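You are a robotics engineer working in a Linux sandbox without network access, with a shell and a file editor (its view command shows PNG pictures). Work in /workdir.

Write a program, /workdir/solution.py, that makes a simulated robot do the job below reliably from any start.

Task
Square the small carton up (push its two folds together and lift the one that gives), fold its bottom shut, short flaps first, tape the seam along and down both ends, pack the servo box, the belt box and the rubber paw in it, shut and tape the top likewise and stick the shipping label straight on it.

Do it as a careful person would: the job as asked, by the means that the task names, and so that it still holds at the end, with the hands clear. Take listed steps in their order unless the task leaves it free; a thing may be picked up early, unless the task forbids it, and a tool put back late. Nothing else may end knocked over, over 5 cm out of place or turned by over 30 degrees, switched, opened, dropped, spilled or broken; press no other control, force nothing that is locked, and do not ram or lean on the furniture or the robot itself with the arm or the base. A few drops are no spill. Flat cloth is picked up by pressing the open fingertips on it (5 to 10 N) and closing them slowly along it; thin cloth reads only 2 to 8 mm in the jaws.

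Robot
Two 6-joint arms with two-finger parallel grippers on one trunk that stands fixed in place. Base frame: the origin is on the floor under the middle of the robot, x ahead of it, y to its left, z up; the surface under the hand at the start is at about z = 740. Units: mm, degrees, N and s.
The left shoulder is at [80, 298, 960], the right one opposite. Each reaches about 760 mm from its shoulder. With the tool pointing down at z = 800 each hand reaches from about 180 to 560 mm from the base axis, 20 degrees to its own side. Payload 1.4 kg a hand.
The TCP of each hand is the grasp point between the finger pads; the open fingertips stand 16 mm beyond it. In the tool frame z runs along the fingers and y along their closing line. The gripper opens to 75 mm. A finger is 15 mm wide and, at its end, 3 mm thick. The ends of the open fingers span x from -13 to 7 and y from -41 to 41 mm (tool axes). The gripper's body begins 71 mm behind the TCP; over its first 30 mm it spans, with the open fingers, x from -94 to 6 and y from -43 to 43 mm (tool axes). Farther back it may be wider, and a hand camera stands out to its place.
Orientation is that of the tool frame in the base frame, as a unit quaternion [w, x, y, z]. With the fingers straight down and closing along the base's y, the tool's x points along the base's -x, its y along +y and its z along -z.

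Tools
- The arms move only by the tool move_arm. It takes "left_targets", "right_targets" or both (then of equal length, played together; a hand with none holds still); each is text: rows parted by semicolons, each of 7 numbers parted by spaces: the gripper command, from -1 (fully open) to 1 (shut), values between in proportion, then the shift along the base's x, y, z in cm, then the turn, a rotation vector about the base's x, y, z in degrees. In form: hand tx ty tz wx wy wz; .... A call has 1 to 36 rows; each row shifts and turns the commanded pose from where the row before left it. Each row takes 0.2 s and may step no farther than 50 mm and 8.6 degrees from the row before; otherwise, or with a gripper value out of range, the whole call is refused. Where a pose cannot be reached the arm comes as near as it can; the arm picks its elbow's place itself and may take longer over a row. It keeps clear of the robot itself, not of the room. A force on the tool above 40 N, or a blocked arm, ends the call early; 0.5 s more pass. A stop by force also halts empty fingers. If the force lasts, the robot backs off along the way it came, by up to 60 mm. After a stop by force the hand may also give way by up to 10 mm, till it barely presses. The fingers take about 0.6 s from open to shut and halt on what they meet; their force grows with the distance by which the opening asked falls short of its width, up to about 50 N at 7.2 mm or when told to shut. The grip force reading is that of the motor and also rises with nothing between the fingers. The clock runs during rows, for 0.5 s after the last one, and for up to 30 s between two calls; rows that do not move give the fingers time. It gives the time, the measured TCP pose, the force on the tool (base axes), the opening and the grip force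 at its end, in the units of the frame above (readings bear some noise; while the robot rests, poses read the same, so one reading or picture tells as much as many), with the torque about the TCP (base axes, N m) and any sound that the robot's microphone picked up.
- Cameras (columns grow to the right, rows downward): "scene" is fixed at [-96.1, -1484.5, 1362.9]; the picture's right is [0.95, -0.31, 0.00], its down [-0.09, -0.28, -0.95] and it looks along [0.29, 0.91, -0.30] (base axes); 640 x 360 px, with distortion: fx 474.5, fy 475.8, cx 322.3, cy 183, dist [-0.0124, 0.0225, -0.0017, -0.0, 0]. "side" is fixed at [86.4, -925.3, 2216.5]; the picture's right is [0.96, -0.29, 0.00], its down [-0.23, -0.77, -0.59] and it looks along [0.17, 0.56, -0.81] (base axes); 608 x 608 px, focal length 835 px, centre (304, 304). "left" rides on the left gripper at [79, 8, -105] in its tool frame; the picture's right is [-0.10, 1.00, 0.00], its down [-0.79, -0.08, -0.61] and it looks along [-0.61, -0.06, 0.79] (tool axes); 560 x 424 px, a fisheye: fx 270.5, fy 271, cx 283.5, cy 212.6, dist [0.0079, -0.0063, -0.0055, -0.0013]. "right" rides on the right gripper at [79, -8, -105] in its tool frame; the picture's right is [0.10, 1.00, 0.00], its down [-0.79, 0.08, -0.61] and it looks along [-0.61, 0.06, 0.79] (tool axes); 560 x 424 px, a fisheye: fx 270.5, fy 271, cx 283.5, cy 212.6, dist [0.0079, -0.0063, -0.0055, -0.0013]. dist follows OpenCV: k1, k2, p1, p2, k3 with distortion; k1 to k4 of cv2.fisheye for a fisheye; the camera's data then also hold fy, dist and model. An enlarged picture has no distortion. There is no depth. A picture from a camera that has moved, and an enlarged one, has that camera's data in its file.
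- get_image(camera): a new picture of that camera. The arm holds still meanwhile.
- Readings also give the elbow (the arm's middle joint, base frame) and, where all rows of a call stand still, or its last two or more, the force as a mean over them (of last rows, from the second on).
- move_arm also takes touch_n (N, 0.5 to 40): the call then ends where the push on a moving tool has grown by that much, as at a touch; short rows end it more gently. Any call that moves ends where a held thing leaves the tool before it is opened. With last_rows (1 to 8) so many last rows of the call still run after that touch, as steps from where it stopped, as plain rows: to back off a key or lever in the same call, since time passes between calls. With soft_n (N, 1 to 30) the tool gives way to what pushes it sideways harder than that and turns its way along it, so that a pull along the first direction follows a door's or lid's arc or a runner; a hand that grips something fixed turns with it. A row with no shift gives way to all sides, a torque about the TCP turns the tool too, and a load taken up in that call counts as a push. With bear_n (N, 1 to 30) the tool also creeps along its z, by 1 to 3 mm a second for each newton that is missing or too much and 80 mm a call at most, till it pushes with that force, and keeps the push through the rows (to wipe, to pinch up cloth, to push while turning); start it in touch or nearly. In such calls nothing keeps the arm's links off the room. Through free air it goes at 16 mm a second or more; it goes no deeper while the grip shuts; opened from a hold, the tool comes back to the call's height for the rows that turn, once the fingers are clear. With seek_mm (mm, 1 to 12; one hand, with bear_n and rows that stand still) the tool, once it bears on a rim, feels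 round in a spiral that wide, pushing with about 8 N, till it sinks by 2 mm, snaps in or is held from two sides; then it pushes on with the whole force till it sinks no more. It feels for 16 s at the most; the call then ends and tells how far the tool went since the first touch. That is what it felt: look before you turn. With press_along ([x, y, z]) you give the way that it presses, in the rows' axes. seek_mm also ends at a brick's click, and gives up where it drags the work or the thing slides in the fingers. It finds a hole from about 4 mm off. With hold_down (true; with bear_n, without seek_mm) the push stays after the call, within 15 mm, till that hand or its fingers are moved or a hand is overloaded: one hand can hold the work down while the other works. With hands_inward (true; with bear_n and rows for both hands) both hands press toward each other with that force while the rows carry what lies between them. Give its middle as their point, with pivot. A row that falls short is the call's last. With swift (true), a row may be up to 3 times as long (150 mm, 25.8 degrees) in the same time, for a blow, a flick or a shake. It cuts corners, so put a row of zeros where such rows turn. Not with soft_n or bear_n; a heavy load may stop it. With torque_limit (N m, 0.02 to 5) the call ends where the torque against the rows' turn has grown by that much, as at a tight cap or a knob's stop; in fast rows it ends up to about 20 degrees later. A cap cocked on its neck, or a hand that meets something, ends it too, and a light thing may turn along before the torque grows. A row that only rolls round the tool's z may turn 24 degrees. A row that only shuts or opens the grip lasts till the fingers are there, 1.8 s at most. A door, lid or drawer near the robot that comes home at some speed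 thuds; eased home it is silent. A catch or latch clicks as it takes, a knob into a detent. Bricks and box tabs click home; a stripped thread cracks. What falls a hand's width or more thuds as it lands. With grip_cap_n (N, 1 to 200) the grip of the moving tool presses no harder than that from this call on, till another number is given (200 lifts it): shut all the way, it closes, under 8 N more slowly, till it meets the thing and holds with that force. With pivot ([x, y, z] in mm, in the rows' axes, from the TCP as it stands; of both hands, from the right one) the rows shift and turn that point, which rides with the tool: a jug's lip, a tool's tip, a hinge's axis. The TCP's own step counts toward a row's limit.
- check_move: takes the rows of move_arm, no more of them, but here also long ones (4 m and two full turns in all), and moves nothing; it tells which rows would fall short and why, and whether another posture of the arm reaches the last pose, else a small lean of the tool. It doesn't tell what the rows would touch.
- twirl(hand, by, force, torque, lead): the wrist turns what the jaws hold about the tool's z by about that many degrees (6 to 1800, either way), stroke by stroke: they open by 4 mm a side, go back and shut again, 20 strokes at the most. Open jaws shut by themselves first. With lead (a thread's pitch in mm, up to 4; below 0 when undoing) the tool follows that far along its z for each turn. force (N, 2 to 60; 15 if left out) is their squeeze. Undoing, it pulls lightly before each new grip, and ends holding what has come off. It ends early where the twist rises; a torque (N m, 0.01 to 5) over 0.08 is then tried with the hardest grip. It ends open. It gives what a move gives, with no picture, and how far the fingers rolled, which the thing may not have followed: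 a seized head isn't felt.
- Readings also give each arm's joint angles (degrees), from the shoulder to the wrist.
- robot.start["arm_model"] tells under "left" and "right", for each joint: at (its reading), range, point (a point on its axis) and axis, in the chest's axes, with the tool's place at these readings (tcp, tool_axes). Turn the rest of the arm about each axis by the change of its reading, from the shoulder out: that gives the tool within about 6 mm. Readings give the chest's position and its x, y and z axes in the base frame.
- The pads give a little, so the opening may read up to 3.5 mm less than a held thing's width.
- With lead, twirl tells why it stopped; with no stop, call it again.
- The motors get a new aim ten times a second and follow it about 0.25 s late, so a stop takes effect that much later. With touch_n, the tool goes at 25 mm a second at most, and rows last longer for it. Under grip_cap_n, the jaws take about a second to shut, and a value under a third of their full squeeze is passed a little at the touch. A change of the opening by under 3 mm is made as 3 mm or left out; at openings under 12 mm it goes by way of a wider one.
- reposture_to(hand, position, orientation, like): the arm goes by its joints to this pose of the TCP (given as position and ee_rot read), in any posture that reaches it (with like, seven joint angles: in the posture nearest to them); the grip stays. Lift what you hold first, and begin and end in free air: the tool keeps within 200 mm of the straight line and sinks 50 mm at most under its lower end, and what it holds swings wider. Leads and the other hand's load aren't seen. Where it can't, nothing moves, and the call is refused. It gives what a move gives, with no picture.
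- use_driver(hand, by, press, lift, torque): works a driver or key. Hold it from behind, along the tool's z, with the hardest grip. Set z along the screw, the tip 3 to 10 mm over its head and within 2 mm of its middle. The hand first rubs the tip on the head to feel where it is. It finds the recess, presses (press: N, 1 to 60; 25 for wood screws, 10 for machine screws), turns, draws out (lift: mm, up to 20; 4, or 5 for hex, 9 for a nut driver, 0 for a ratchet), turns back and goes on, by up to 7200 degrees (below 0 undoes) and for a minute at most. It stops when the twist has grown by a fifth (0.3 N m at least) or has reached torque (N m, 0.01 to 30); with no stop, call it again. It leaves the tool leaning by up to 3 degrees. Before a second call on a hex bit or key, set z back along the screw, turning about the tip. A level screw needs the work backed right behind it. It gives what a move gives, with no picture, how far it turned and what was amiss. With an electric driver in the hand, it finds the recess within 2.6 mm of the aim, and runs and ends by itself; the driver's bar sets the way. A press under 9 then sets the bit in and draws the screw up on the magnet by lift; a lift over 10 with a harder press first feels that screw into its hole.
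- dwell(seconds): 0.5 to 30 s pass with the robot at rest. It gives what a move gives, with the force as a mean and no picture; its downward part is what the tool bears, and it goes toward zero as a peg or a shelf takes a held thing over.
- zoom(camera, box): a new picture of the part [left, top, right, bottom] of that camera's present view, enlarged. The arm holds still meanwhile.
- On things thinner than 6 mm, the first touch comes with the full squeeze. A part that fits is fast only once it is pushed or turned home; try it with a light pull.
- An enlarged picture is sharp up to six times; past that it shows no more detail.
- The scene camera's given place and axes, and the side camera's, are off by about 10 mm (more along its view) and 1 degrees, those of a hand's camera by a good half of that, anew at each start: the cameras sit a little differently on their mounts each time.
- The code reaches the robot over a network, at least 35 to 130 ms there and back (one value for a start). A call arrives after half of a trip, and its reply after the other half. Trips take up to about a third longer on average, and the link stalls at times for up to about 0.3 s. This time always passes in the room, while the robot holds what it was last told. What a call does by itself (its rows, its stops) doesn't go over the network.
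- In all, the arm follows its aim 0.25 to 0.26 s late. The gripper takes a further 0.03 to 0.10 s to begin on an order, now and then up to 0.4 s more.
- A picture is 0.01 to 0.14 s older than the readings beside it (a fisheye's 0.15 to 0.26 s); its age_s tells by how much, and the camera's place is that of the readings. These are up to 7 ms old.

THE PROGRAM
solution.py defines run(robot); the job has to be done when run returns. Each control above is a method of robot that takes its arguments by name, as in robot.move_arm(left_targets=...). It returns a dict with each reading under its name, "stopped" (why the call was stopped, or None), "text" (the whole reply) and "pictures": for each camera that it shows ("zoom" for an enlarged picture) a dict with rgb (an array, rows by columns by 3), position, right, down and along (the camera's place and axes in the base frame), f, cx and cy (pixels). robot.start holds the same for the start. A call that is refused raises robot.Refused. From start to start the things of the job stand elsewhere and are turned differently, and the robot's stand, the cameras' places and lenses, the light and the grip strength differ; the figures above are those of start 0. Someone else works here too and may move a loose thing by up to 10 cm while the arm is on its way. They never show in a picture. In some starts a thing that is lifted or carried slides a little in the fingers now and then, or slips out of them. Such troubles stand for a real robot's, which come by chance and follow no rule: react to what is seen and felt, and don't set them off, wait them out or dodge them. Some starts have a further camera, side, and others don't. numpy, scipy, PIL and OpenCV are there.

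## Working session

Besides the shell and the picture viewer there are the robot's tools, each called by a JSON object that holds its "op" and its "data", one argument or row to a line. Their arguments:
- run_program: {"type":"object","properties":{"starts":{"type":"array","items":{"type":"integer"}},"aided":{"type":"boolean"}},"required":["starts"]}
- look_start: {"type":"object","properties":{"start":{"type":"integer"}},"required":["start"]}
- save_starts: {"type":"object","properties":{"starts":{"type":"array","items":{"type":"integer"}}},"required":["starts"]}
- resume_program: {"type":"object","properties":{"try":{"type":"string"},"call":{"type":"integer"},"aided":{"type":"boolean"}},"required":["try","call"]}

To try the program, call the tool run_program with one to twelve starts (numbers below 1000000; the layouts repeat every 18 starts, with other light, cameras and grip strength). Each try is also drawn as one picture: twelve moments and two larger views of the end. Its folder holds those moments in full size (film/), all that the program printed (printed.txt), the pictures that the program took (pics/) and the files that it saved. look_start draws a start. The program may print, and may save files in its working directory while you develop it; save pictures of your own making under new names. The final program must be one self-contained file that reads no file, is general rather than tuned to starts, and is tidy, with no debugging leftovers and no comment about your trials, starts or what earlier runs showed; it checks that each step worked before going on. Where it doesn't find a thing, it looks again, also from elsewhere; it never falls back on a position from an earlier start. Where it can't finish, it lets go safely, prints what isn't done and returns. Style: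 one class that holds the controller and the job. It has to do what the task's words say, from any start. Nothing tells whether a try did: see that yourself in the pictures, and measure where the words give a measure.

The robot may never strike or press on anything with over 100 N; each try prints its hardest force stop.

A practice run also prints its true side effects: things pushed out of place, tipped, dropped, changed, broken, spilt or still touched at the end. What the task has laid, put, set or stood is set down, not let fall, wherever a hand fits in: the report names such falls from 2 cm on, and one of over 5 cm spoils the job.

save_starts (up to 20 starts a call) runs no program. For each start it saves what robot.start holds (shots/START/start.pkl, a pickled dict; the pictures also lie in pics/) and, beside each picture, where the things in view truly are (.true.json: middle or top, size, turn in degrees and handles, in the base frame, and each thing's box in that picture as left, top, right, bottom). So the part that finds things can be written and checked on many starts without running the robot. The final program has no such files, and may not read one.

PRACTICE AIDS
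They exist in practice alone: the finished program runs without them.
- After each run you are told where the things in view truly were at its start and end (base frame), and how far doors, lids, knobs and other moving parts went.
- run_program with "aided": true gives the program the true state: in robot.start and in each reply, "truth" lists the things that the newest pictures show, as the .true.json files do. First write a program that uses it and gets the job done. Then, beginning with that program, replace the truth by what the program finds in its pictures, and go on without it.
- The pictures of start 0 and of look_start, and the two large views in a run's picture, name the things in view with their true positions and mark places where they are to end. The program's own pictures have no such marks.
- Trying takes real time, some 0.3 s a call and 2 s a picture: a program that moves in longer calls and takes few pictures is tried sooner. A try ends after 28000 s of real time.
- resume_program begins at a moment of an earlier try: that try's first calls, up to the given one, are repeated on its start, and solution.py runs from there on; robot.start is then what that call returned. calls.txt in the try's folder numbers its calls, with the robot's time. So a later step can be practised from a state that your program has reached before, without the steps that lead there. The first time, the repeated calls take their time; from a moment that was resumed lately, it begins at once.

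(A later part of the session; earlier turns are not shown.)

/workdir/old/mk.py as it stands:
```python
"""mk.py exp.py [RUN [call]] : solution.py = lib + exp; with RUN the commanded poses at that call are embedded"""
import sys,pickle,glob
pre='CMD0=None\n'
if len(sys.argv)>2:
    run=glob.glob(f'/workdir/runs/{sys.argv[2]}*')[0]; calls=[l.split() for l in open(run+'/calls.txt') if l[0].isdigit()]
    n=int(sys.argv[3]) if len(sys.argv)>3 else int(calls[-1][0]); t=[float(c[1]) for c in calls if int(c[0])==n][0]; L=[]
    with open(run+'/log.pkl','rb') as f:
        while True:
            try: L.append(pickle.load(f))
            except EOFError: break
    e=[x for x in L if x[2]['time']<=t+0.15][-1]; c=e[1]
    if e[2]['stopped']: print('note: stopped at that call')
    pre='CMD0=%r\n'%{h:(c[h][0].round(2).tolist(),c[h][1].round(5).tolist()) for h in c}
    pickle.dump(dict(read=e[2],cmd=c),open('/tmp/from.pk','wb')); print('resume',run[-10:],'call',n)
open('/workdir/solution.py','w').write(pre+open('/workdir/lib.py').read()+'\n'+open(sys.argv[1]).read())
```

```bash
cd /workdir; cat dev.py devx.py mk.py off.py m.sh
```

```text
# ======================= development wrapper (never part of the final program) =======================
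import base64, pickle, time, traceback, zlib
np.set_printoptions(precision=1, suppress=True, linewidth=200)
def enc(o):
    if isinstance(o, tuple) and hasattr(o, '_fields'): return {'__nt': type(o).__name__, 'v': [enc(x) for x in o]}
    if isinstance(o, SimpleNamespace): return {'__ns': enc(vars(o))}
    if isinstance(o, dict): return {k: enc(v) for k, v in o.items()}
    if isinstance(o, (list, tuple)): return type(o)(enc(x) for x in o)
    return o
def dec(o):
    if isinstance(o, dict):
        if '__nt' in o: return globals()[o['__nt']](*[dec(x) for x in o['v']])
        if '__ns' in o: return SimpleNamespace(**dec(o['__ns']))
        return {k: dec(v) for k, v in o.items()}
    if isinstance(o, (list, tuple)): return type(o)(dec(x) for x in o)
    return o
def dump(name, o):
    with open(name, 'ab') as f: pickle.dump(enc(o), f)
class Proxy:
    def __init__(s, robot): s.r = robot; s.start = robot.start; s.Refused = robot.Refused; s.n = 0; s.truth = {}; s.fresh = []; s.up(robot.start); s.tag = ''
    def up(s, r):
        if r.get('truth') is not None:
            s.fresh = r['truth']
            for t in r['truth']: s.truth[t['name'].replace('small carton ', '')] = t
    def __getattr__(s, name):
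        def call(**k):
            r = getattr(s.r, name)(**k); s.n += 1; s.up(r); s.last = r
            dump('calls.pk', dict(n=s.n, name=name, tag=s.tag, args=k, reply={a: b for a, b in r.items() if a not in ('pictures', 'truth')}))
            return r
        return call
def note(*a):
    with open('notes.txt', 'a') as f: print(*a, file=f)
class Base(Packer):
    def __init__(s, robot):
        robot = Proxy(robot)
        if 'right_position' not in robot.start: robot.start = robot.r.dwell(seconds=0.5); extra = 1
        else: extra = 0
        super().__init__(robot); s.index = 0
        if OPT.get('state'):
            st = dec(pickle.loads(zlib.decompress(base64.b64decode(OPT['state'])))); robot.n = st.pop('_n') + extra; robot.truth = st.pop('_truth'); s.__dict__.update(st)
    def save(s, name):
        st = {k: v for k, v in vars(s).items() if k not in ('robot', 'views', 'points')}; st['reading'] = {k: v for k, v in s.reading.items() if k not in ('pictures', 'truth')}
        st['_n'] = s.robot.n; st['_truth'] = s.robot.truth; dump(f'state_{name}.pk', st)
    def picture(s, hand):
        v = super().picture(hand)
        dump('views.pk', dict(n=s.robot.n, tag=s.robot.tag, view={k: x for k, x in vars(v).items() if k not in ('rgb', 'tint')} | {'clear': cv2.imencode('.png', v.clear)[1]}, truth=s.robot.fresh, carton=s.carton)); v.n = s.robot.n
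        return v
    def shot(s, name, target=None, w=110, cam='scene'):
        """a debugging picture from a fixed camera"""
        if OPT.get('dry'): return
        if 'fixed' not in vars(s): s.fixed = {}
        if cam not in s.fixed: s.fixed[cam] = {k: v for k, v in s.robot.get_image(camera=cam)['pictures'][cam].items() if k != 'rgb'}
        c = s.fixed[cam]; d = (vec(420, -70, 850) if target is None else target) - c['position']; W, H = (640, 360) if cam == 'scene' else (608, 608)
        u = vec(d @ c['right'], d @ c['down']) / (d @ c['along']) * c['f'] + (c['cx'], c['cy']); w = min(W / 2, w * c['f'] / (d @ c['along']) * 3.3); b = np.r_[u - (w, w * H / W), u + (w, w * H / W)]
        b[[0, 2]] += max(0, -b[0]) - max(0, b[2] - W); b[[1, 3]] += max(0, -b[1]) - max(0, b[3] - H)
        cv2.imwrite(f'{s.robot.n:03d}_{name}.jpg', s.robot.zoom(camera=cam, box=[int(x) for x in np.clip(b, 0, [W, H, W, H])])['pictures']['zoom']['rgb'][:, :, ::-1]); note(s.robot.n, name, s.true_line())
    def true_line(s):
        T = s.robot.truth; g = lambda k: round(T[k]['now']) if k in T else '?'; c = T.get('small carton', {})
        return f"wall {g('left wall')} " + ' '.join(e[0] + ' ' + ' '.join(str(g(f'{w} {e} flap')) for w in ('left', 'right', 'front', 'back')) for e in ('bottom', 'top')) + f" {c.get('centre')} {c.get('yaw')} {c.get('tilt')}"
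    def steps(s):
        def wrapped(i, name, step):
            def go():
                s.robot.tag = name; s.index = i; s.save(str(i)); note(f'== {i} {name} call {s.robot.n} t {s.reading["time"]} cpu {time.process_time():.0f}')
                try: return step()
                except BaseException: note(traceback.format_exc()); raise
            return go
        L = [(n, wrapped(i, n, f)) for i, (n, f) in enumerate(super().steps())]
        s.end = min(len(L), OPT.get('to', 99) + 1)
        return L[s.index:s.end]
class Dev(Base):
    def survey(s):
        super().survey(); dump('survey.pk', dict(errors=s.errors, points=s.points, poses=[(v.n, v.p, v.R) for v in s.views]))
        print({h: e.round(2).tolist() for h, e in s.errors.items()}, len(s.points))
"""mk.py [final] [to=N] [from=RUN:STEP] [x=extra.py] [key=value] : builds solution.py"""
import sys,glob,base64,zlib,pickle,os
src=''.join(open(f).read() for f in sorted(glob.glob('/workdir/src/*.py')))
if 'final' not in sys.argv:
    O=dict(a.split('=',1) for a in sys.argv[1:] if '=' in a); O={k:int(v) if v.isdigit() else v for k,v in O.items()}
    if 'from' in O:
        r,k=O['from'].split(':'); run=glob.glob(f'/workdir/runs/{r}*')[0]; b=open(f'{run}/state_{k}.pk','rb').read(); O['state']=base64.b64encode(zlib.compress(b)).decode()
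        print('resume',os.path.basename(run),'call',pickle.loads(b)['_n'],'t',pickle.loads(b)['reading']['time'])
    src+=f'\n\nOPT = {O!r}\n'+open('/workdir/dev.py').read()+open('/workdir/devx.py').read()+(open('/workdir/'+O['x']).read() if 'x' in O else '')
    src+='''
def run(robot):
    d = Dev(robot)
    try: d.work()
    finally: d.index = getattr(d, 'end', 0); d.save('end'); note('end call', d.robot.n, 't', d.reading['time'], 'cpu', round(time.process_time()))
'''
open('/workdir/solution.py','w').write(src); compile(src,'solution.py','exec')
"""offline helpers: exec(open('off.py').read())"""
import glob,pickle,json,time,sys,os
SRC=''.join(open(f).read() for f in sorted(glob.glob('/workdir/src/*.py'))); OPT={'dry':1}
exec(compile(SRC,'src','exec')); exec(open('/workdir/dev.py').read())
from mont import mont
def loadall(f):
    L=[]
    with open(f,'rb') as h:
        while True:
            try: L.append(dec(pickle.load(h)))
            except EOFError: return L
def rundir(r): return sorted(glob.glob(f'/workdir/runs/{r}*'))[-1]
def load_views(r,rgb=True):
    d=rundir(r); out=[]; cal={}
    if os.path.exists(d+'/survey.pk'): cal={n:(p,R) for n,p,R in loadall(d+'/survey.pk')[0]['poses']}
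    for o in loadall(d+'/views.pk'):
        v=SimpleNamespace(**o['view']); v.n=o['n']; v.tag=o['tag']; v.guess=o['carton']; v.truth={t['name'].replace('small carton ',''):t for t in o['truth']}; v.run=os.path.basename(d)
        v.file=d+'/pics/'+PICS(d)[len(out)]
        if rgb: v.rgb=cv2.imread(v.file)[:,:,::-1].copy(); v.clear=cv2.imdecode(v.clear,0); v.tint=tint_of(v.rgb)
        if v.n in cal: v.p,v.R=cal[v.n]
        out.append(v)
    return out
_P={}
def PICS(d):
    if d not in _P: _P[d]=sorted((f for f in os.listdir(d+'/pics') if f.endswith(('left.png','right.png')) and not f.startswith('000')),key=lambda f:int(f.split('_')[0]))
    return _P[d]
def truths(views):
    T={}
    for v in views: T.update(v.truth)
    return T
def masked(v):
    im=v.rgb[:,:,::-1].copy(); cv2.drawContours(im,cv2.findContours(v.clear,cv2.RETR_LIST,cv2.CHAIN_APPROX_SIMPLE)[0],-1,(255,0,255),1); return im
def draw(v,solids,im=None,c=(0,255,0),k=2):
    if im is None: im=cv2.resize(v.rgb[:,:,::-1],None,fx=k,fy=k,interpolation=cv2.INTER_CUBIC)
    parts,places,_=outline(solids); P=spots(solids,parts,places); P=P[unhidden(solids,P,v.p)]
    for u in project(v,P): cv2.circle(im,tuple(np.round((u+0.5)*k-0.5).astype(int).tolist()),1,c,-1)
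    return im
def crop(v,im,solids,k=2,m=40):
    u=project(v,solids.centres)*k; c=(u.min(0)+u.max(0))/2; w=np.ptp(u,axis=0).max()/2+m*k
    return cv2.getRectSubPix(im,(int(2*w),int(2*w)),(float(c[0]),float(c[1])))
def blank():
    P=Packer.__new__(Packer); P.random=np.random.default_rng(0); P.wood={}; return P
#!/bin/bash
# m.sh cols width glob...  : montage from the newest run
cd /workdir/runs/$(ls -t /workdir/runs | head -1); c=$1; w=$2; shift 2; python3 /workdir/mont.py /workdir/v/a.png $c $w $(eval ls $@)
```

```bash
cd /workdir; sed -n 1,270p lib.py
```

```text
import numpy as np, json, time, pickle, cv2
from scipy.spatial.transform import Rotation as Rot
np.set_printoptions(precision=1, suppress=True, linewidth=200)
def V(*a): return np.array(a, float)
def unit(v): v=np.asarray(v,float); return v/np.linalg.norm(v)
def rot(axis, deg): return Rot.from_rotvec(unit(axis)*np.radians(deg)).as_matrix()
def Rz(d): return rot((0,0,1),d)
def Ry(d): return rot((0,1,0),d)
def Rx(d): return rot((1,0,0),d)
def q2R(q): return Rot.from_quat([q[1],q[2],q[3],q[0]]).as_matrix()
def rv(R): return np.degrees(Rot.from_matrix(R).as_rotvec())
def fromrv(v): return Rot.from_rotvec(np.radians(v)).as_matrix()
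DOWN=np.diag([-1.,1,-1])
def frame(z,x):
    z=unit(z); x=unit(np.asarray(x,float)-z*np.dot(x,z)); return np.column_stack([x,np.cross(z,x),z])
class Kin:
    def __init__(s,model,chest=(0,0,960)):
        idx=[0,1,3,4,5,6]
        s.at=np.array(model['at'])[idx]; s.rng=np.array(model['range'])[idx]
        s.pt=np.array(model['point'])[idx]+chest; s.ax=np.array([unit(model['axis'][i]) for i in idx])
        s.tcp=np.array(model['tcp'])+chest; u,_,v=np.linalg.svd(np.array(model['tool_axes']).T); s.R=u@v
    def fk(s,q,full=False):
        R=np.eye(3); t=np.zeros(3); P=[];A=[]
        for i in range(6):
            p=R@s.pt[i]+t; a=R@s.ax[i]; P.append(p);A.append(a)
            M=Rot.from_rotvec(a*np.radians(q[i]-s.at[i])).as_matrix()
            R=M@R; t=M@(t-p)+p
        if full: return R@s.tcp+t, R@s.R, np.array(P), np.array(A)
        return R@s.tcp+t, R@s.R
    def ik(s,p,R,q0=None):
        q=np.array(s.at if q0 is None else q0,float)
        for it in range(60):
            pc,Rc,P,A=s.fk(q,True)
            e=np.r_[p-pc,Rot.from_matrix(R@Rc.T).as_rotvec()*200]
            if np.abs(e).max()<0.05: break
            J=np.vstack([np.cross(A,pc-P).T,A.T*200])
            d=np.degrees(np.linalg.solve(J.T@J+25*np.eye(6),J.T@e)); d*=min(1,20/np.abs(d).max())
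            q=q+d
        return q,np.abs(e).max(),np.minimum(q-s.rng[:,0],s.rng[:,1]-q).min()
class Dev:
    def __init__(s,robot,cal=0):
        s.K=Calib()
        if cal in CAL: s.K.x={h:np.array(x) for h,x in CAL[cal].items()}
        s.r=robot; s.last=robot.start; s.log=[]; s.truth={}
        if 'right_position' not in s.last: s.last=robot.dwell(seconds=0.5)
        s.cmd={h:s.pose(h) for h in ('left','right')}
        if CMD0: s.cmd={h:s.K.true(h,np.array(c[0]),Rot.from_matrix(c[1]).as_matrix()) for h,c in CMD0.items()}
        s.g={h:float(np.clip(1-2*s.last[h+'_width']/75,-1,1)) for h in ('left','right')}
        for h in s.g:
            if s.last[h+'_finger_force']>8: s.g[h]=1.0
        s.n=0
        s.upd(robot.start)
    def upd(s,r):
        for t in r.get('truth') or []: s.truth[t['name'].replace('small carton ','')]=t
    def pose(s,h): return s.K.true(h,np.array(s.last[h+'_position'],float), q2R(s.last[h+'_ee_rot']))
    def tip(s,h): p,R=s.pose(h); return p+16*R[:,2]
    def settle(s,h,p,R,n=2,tag=''):
        for _ in range(n):
            a,B=s.pose(h); c,D=s.cmd[h]; s.go(h,c+(p-a),R@B.T@D,tag=tag)
    def q(s,h): return np.array(s.last[h+'_joint angles'])[[0,1,3,4,5,6]]
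    def show(s,tag='',hs=('left','right')):
        r=s.last; o=f"{tag} t={r['time']}"
        for h in hs:
            p,R=s.pose(h); c=s.cmd[h]
            o+=f" | {h[0]} p{p} e{p-c[0]} er{rv(R@c[1].T)} F{np.array(r[h+'_wrist_force'])} w{r[h+'_width']}"
        if r['stopped']: o+=' STOP '+str(r['stopped'])
        for k in r:
            if 'sound' in k or 'hear' in k or 'micro' in k: o+=f' {k}:{r[k]}'
        print(o)
    def brief(s,hs=('left','right')):
        print('    ',*[f"{h[0]} tip{np.round(s.tip(h)).astype(int)} e{np.round(s.pose(h)[0]-s.cmd[h][0]).astype(int)} F{np.round(s.last[h+'_wrist_force']).astype(int)}" for h in hs])
    def sync(s,h): s.cmd[h]=s.pose(h)
    def path(s,L=None,R=None,v=40,w=8,tag='',**kw):
        """waypoints (p,R,g) per hand, same count; None entries keep."""
        hs={h:x for h,x in (('left',L),('right',R)) if x is not None}
        n=len(next(iter(hs.values()))); rows={h:[] for h in hs}
        cur={h:(s.cmd[h][0],s.cmd[h][1],s.g[h]) for h in hs}
        for i in range(n):
            tg={}
            for h in hs:
                wp=list(hs[h][i])+[None]*2
                tg[h]=tuple(cur[h][k] if wp[k] is None else wp[k] for k in range(3))
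            m=max(1,*[int(np.ceil(max(np.linalg.norm(tg[h][0]-cur[h][0])/v,np.linalg.norm(rv(tg[h][1]@cur[h][1].T))/w)-1e-6)) for h in hs])
            for h in hs:
                d=(tg[h][0]-cur[h][0])/m; a=rv(tg[h][1]@cur[h][1].T)/m
                rows[h]+=[(tg[h][2],d,a)]*m
                cur[h]=tg[h]
        N=len(next(iter(rows.values())))
        for h in hs:
            p,Rm=s.cmd[h]
            for j,(g,d,a) in enumerate(rows[h]):
                p=p+d; Rm=fromrv(a)@Rm; q,m=ik(h,p,Rm)
                if m<-0.5: raise RuntimeError(f'unreachable {tag} {h} row {j}/{N} p={p} q={q} m={m:.1f}')
        for k in range(0,N,36):
            args={}
            for h in hs:
                p,Rm=s.cmd[h]; a0,B0=s.K.read(h,p,Rm); txt=[]
                for g,d,a in rows[h][k:k+36]:
                    p=p+d; Rm=fromrv(a)@Rm; a1,B1=s.K.read(h,p,Rm)
                    txt.append('%.3f %.4f %.4f %.4f %.4f %.4f %.4f'%(g,*((a1-a0)/10),*rv(B1@B0.T))); a0,B0=a1,B1
                args[h+'_targets']=';'.join(txt)
            s.last=s.r.move_arm(**args,**kw); s.n+=1
            for h in hs:
                p,Rm=s.cmd[h]
                for g,d,a in rows[h][k:k+36]: p=p+d; Rm=fromrv(a)@Rm; s.g[h]=g
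                s.cmd[h]=(p,Rm)
            with open('log.pkl','ab') as f: pickle.dump((tag,{h:s.K.read(h,*s.cmd[h]) for h in s.cmd},{k:v for k,v in s.last.items() if k not in ('pictures','truth')}),f)
            if 'out of reach' in s.last['text']:
                s.last['stopped']=s.last['stopped'] or [l for l in s.last['text'].split('\n') if 'out of reach' in l][0]
            if s.last['stopped']:
                s.show(tag,hs)
                for h in hs: s.sync(h)
                if 'out of reach' in s.last['text'] or 'blocked' in s.last['text']: raise SystemExit
                return s.last
        if tag: s.show(tag,hs)
        return s.last
    def jpath(s,L=None,R=None,v=45,w=8,**kw):
        hs={h:x for h,x in (('left',L),('right',R)) if x is not None}; out={h:[] for h in hs}
        cur={h:(ik(h,*s.cmd[h])[0],s.g[h]) for h in hs}
        for i in range(len(next(iter(hs.values())))):
            tg={}
            for h in hs:
                wp=hs[h][i]
                if wp is None: tg[h]=cur[h]; continue
                q,m=ik(h,wp[0],wp[1]); assert m>-0.5,(h,wp[0],q,m)
                tg[h]=(q,cur[h][1] if len(wp)<3 or wp[2] is None else wp[2])
            n=1
            while True:
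                P={h:[fk(h,cur[h][0]+(tg[h][0]-cur[h][0])*k/n)[:2] for k in range(n+1)] for h in hs}
                if all(np.linalg.norm(a[0]-b[0])<v and np.linalg.norm(rv(a[1]@b[1].T))<w for h in hs for a,b in zip(P[h],P[h][1:])): break
                n+=1
            for h in hs: out[h]+=[(*x,tg[h][1]) for x in P[h][1:]]
            cur=tg
        return s.path(L=out.get('left'),R=out.get('right'),v=v,w=w,**kw)
    def go(s,h,p=None,R=None,g=None,**kw):
        p=None if p is None else np.array(p,float)
        return s.path(**{h[0].upper():[(p,R,g)]},**kw)
    def by(s,h,d,**kw): return s.go(h,s.cmd[h][0]+d,**kw)
    def grip(s,h,g,**kw): return s.path(**{h[0].upper():[(None,None,g)]},**kw)
    def wait(s,t=0.5,tag=''):
        s.last=s.r.dwell(seconds=t); s.n+=1
        if tag: s.show(tag)
    def pic(s,cam,name=None):
        r=s.r.get_image(camera=cam); s.upd(r); s.n+=1; p=r['pictures'][cam]; s.save(p,name,r); return p
    def save(s,p,name,r):
        if name:
            cv2.imwrite(name+'.png',p['rgb'][:,:,::-1])
            pickle.dump(dict(pic=p,read={k:v for k,v in s.last.items() if k not in('pictures','truth')},truth=r.get('truth')),open(name+'.pkl','wb'))
    def zoom(s,cam,box,name=None):
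        W,H={'scene':(640,360),'side':(608,608)}.get(cam,(560,424)); b=np.array(box,float)
        b[[0,2]]+=max(0,-b[0])-max(0,b[2]-W); b[[1,3]]+=max(0,-b[1])-max(0,b[3]-H); box=np.clip(b,0,[W,H,W,H])
        r=s.r.zoom(camera=cam,box=[int(b) for b in box]); s.upd(r); s.n+=1; p=r['pictures']['zoom']; s.save(p,name,r); return p
    def angles(s,tag=''):
        T=s.truth; g=lambda k: T[k]['now'] if k in T else '?'; c=T.get('small carton',{})
        print(tag,'walls L/R/B',g('left wall'),g('right wall'),g('back wall'),*[f"| {e[0]} LRFB "+' '.join(str(g(f'{w} {e} flap')) for w in ('left','right','front','back')) for e in ('bottom','top')],'|',c.get('centre'),c.get('yaw'),c.get('tilt'),'call',s.n)

TIP=16
def tipto(p,R): return np.asarray(p,float)-TIP*R[:,2]
class Frame:
    def __init__(s,o,yaw): s.o=np.array(o,float); s.R=Rz(yaw)
    def p(s,*a): return s.o+s.R@np.array(a,float)
    def d(s,*a): return s.R@np.array(a,float)
    def inv(s,p): return s.R.T@(np.asarray(p)-s.o)
def sind(a): return np.sin(np.radians(a))
def cosd(a): return np.cos(np.radians(a))
L1,L2,OFF,D4,D6,DX=264.0,252.25,13.76,74.0,166.3,44.0
QR=np.array([[-148,173],[-88,118],[2,175],[-88,88],[2,178],[-118,118.]])
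def ik(h,p,R):
    """analytic IK -> (q, margin deg)"""
    sg=1 if h=='right' else -1
    w=np.asarray(p,float)-D6*R[:,2]-DX*R[:,0]-V(60,-300*sg,960)
    yaw=np.arctan2(w[1],w[0]); er=V(np.cos(yaw),np.sin(yaw),0); et=V(-er[1],er[0],0); z=R[:,2]
    pitch=np.degrees(np.arctan2(z@er,z[2]))%360
    u=sind(pitch)*er+cosd(pitch)*V(0,0,1)
    w1=w-D4*u; r=w1@er-20; hh=w1[2]; dd=np.hypot(r,hh)
    c=(dd*dd-L1*L1-L2*L2)/(2*L1*L2); over=max(0,abs(c)-1); e=np.degrees(np.arccos(np.clip(c,-1,1)))
    q2=np.degrees(np.arctan2(r,hh)-np.arctan2(L2*sind(e),L1+L2*cosd(e))); q3=e+OFF
    q4=pitch-q2-q3; s5=np.degrees(np.arcsin(np.clip(z@et,-1,1)))
    a5=np.cross(u,et)
    q6=np.degrees(np.arctan2(np.cross(-a5,R[:,0])@z,-a5@R[:,0]))
    q=V(sg*np.degrees(yaw),q2,q3,q4,90-sg*s5,sg*q6)
    m=np.minimum(q-QR[:,0],QR[:,1]-q); m[2]=min(m[2],e-8)
    return q,m.min()-over*500

def lean(R,h,p,deg):
    """tilt the tool so that it points further away from its arm's base"""
    e=unit(V(p[0]-60,p[1]-(300 if h=='left' else -300),0))
    return rot(np.cross(e,V(0,0,1)),deg)@R
class Cam:
    def __init__(s,pic):
        s.p=np.array(pic['position'],float); u,_,v=np.linalg.svd(np.column_stack([pic['right'],pic['down'],pic['along']])); s.R=u@v
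        s.f=np.array([pic['f'],pic.get('fy',pic['f'])],float); s.c=np.array([pic['cx'],pic['cy']],float)
        s.model=pic.get('model'); s.k=np.array(pic.get('dist',[0]*5),float); s.rgb=pic.get('rgb')
    def pix(s,X):
        X=np.atleast_2d(X)
        if s.model=='fisheye':
            r=np.hypot(X[:,0],X[:,1])+1e-9; t=np.arctan2(r,X[:,2]); t2=t*t; k=s.k
            u=X[:,:2]*(t*(1+t2*(k[0]+t2*(k[1]+t2*(k[2]+t2*k[3]))))/r)[:,None]
        else:
            u=X[:,:2]/X[:,2:]
            if s.model=='radial':
                x,y=u.T; r2=x*x+y*y; k=s.k; g=1+r2*(k[0]+r2*(k[1]+r2*k[4]))
                u=np.column_stack([x*g+2*k[2]*x*y+k[3]*(r2+2*x*x),y*g+k[2]*(r2+2*y*y)+2*k[3]*x*y])
        return u*s.f+s.c
    def proj(s,P): return s.pix((np.atleast_2d(P)-s.p)@s.R)
    def bearing(s,uv):
        u=(np.atleast_2d(uv)-s.c)/s.f
        if s.model=='fisheye':
            rd=np.hypot(*u.T)+1e-9; t=rd.copy(); k=s.k
            for _ in range(8): t2=t*t; t=rd/(1+t2*(k[0]+t2*(k[1]+t2*(k[2]+t2*k[3]))))
            return np.column_stack([u*(np.sin(t)/rd)[:,None],np.cos(t)])
        if s.model=='radial': u=cv2.undistortPoints(u.reshape(-1,1,2),np.eye(3),s.k).reshape(-1,2)
        X=np.column_stack([u,np.ones(len(u))]); return X/np.linalg.norm(X,axis=1)[:,None]
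    def ray(s,uv): return s.bearing(uv)@s.R.T
    def onz(s,uv,z):
        d=s.ray(uv); return s.p+d*((z-s.p[2])/d[:,2])[:,None]
    def ortho(s,o,ex,ey,nx,ny):
        i,j=np.meshgrid(np.arange(nx),np.arange(ny)); P=np.asarray(o)+i.reshape(-1,1)*np.asarray(ex)+j.reshape(-1,1)*np.asarray(ey)
        uv=s.proj(P).astype(np.float32).reshape(ny,nx,2); return cv2.remap(s.rgb,uv[...,0],uv[...,1],cv2.INTER_CUBIC)
def fk(h,q):
    sg=1 if h=='right' else -1; Z=V(0,0,1)
    er=V(cosd(sg*q[0]),sind(sg*q[0]),0); et=V(-er[1],er[0],0); arm=lambda a: sind(a)*er+cosd(a)*Z
    P0=V(60,-300*sg,960); P1=P0+20*er; P2=P1+L1*arm(q[1]); P3=P2+L2*arm(q[1]+q[2]-OFF); u=arm(q[1]+q[2]+q[3]); P4=P3+D4*u
    a5=np.cross(u,et); s5=sg*(90-q[4]); z=cosd(s5)*u+sind(s5)*et; x=-a5*cosd(sg*q[5])-np.cross(z,a5)*sind(sg*q[5])
    return P4+D6*z+DX*x,np.column_stack([x,np.cross(z,x),z]),np.array([P0,P1,P2,P3,P4,P4]),np.array([sg*Z,et,et,et,-sg*a5,sg*z])
SAG=np.array([0,0.04,0.12,0.35,1.0,0])
def sag(h,q):
    p,R,P,A=fk(h,q)
    ms=[(1.0,(P[1]+P[2])/2,1),(1.0,(P[2]+P[3])/2,2),(0.4,P[3],3),(0.35,P[4],4),(0.8,p+R@V(-44,0,-100),5)]
    return SAG*np.array([sum(m*9.81e-3*np.cross(x-P[j],V(0,0,-1))@A[j] for m,x,k in ms if k>=j) for j in range(6)])
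class Calib:
    def __init__(s): s.x={h:np.zeros(12) for h in ('left','right')}
    def true(s,h,p,R):
        q=ik(h,p,R)[0]; a,B=fk(h,q)[:2]; c,D=fk(h,q+s.x[h][:6]+sag(h,q))[:2]
        return c+(p-a),D@B.T@R
    def read(s,h,p,R):
        a,B=p,R
        for _ in range(2):
            c,D=s.true(h,a,B); a=a+(p-c); B=R@D.T@B
        return a,B
    def campose(s,h,p,R,cp,cR):
        P,Q=s.true(h,p,R); x=s.x[h]
        return P+Q@(R.T@(cp-p)+x[6:9]),Q@fromrv(x[9:])@R.T@cR
    def cam(s,h,pic,read):
        c=Cam(pic); c.h=h; c.raw=(np.array(read[h+'_position'],float),q2R(read[h+'_ee_rot']),c.p,c.R); c.p,c.R=s.campose(h,*c.raw); return c
    def tracks(s,cams):
        sift=cv2.SIFT_create(2000,contrastThreshold=0.012); F=[]
        for c in cams:
            k,de=sift.detectAndCompute(cv2.cvtColor(c.rgb,cv2.COLOR_RGB2GRAY),None); uv=np.array([p.pt for p in k])-0.25
            b=c.bearing(uv); ok=b[:,2]>0.45
            F.append((uv[ok],np.sqrt(de/de.sum(1,keepdims=True))[ok],b[ok]))
        par={}
        def find(a):
            while par.setdefault(a,a)!=a: a=par[a]
            return a
        for i in range(len(cams)):
            for j in range(i):
                U,W=F[i][2]@cams[i].R.T,F[j][2]@cams[j].R.T; t=unit(cams[i].p-cams[j].p)
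                S=F[i][1]@F[j][1].T; S[np.abs(np.cross(t,U)@W.T)>0.15]=0
                b=S.argmax(1); a=np.arange(len(b)); best=S[a,b]; mutual=S.argmax(0)[b]==a; S[a,b]=0
                ok=mutual&(1-best<0.6*(1-S.max(1)))&(np.linalg.norm(F[i][0]-F[j][0][b],axis=1)>3)
                a,b=a[ok],b[ok]
                if len(a)<12: continue
                u,v=F[i][2][a],F[j][2][b]
                E,inl=cv2.findEssentialMat(u[:,:2]/u[:,2:],v[:,:2]/v[:,2:],np.eye(3),cv2.RANSAC,0.999,1.0/270)
                if E is None or inl.sum()<12: continue
                for x,y in zip(a[inl.ravel()>0],b[inl.ravel()>0]): par[find((i,x))]=find((j,y))
        T={}
        for a in list(par): T.setdefault(find(a),[]).append(a)
        return [[(i,F[i][0][k]) for i,k in t] for t in T.values() if len({i for i,k in t})==len(t)]
```

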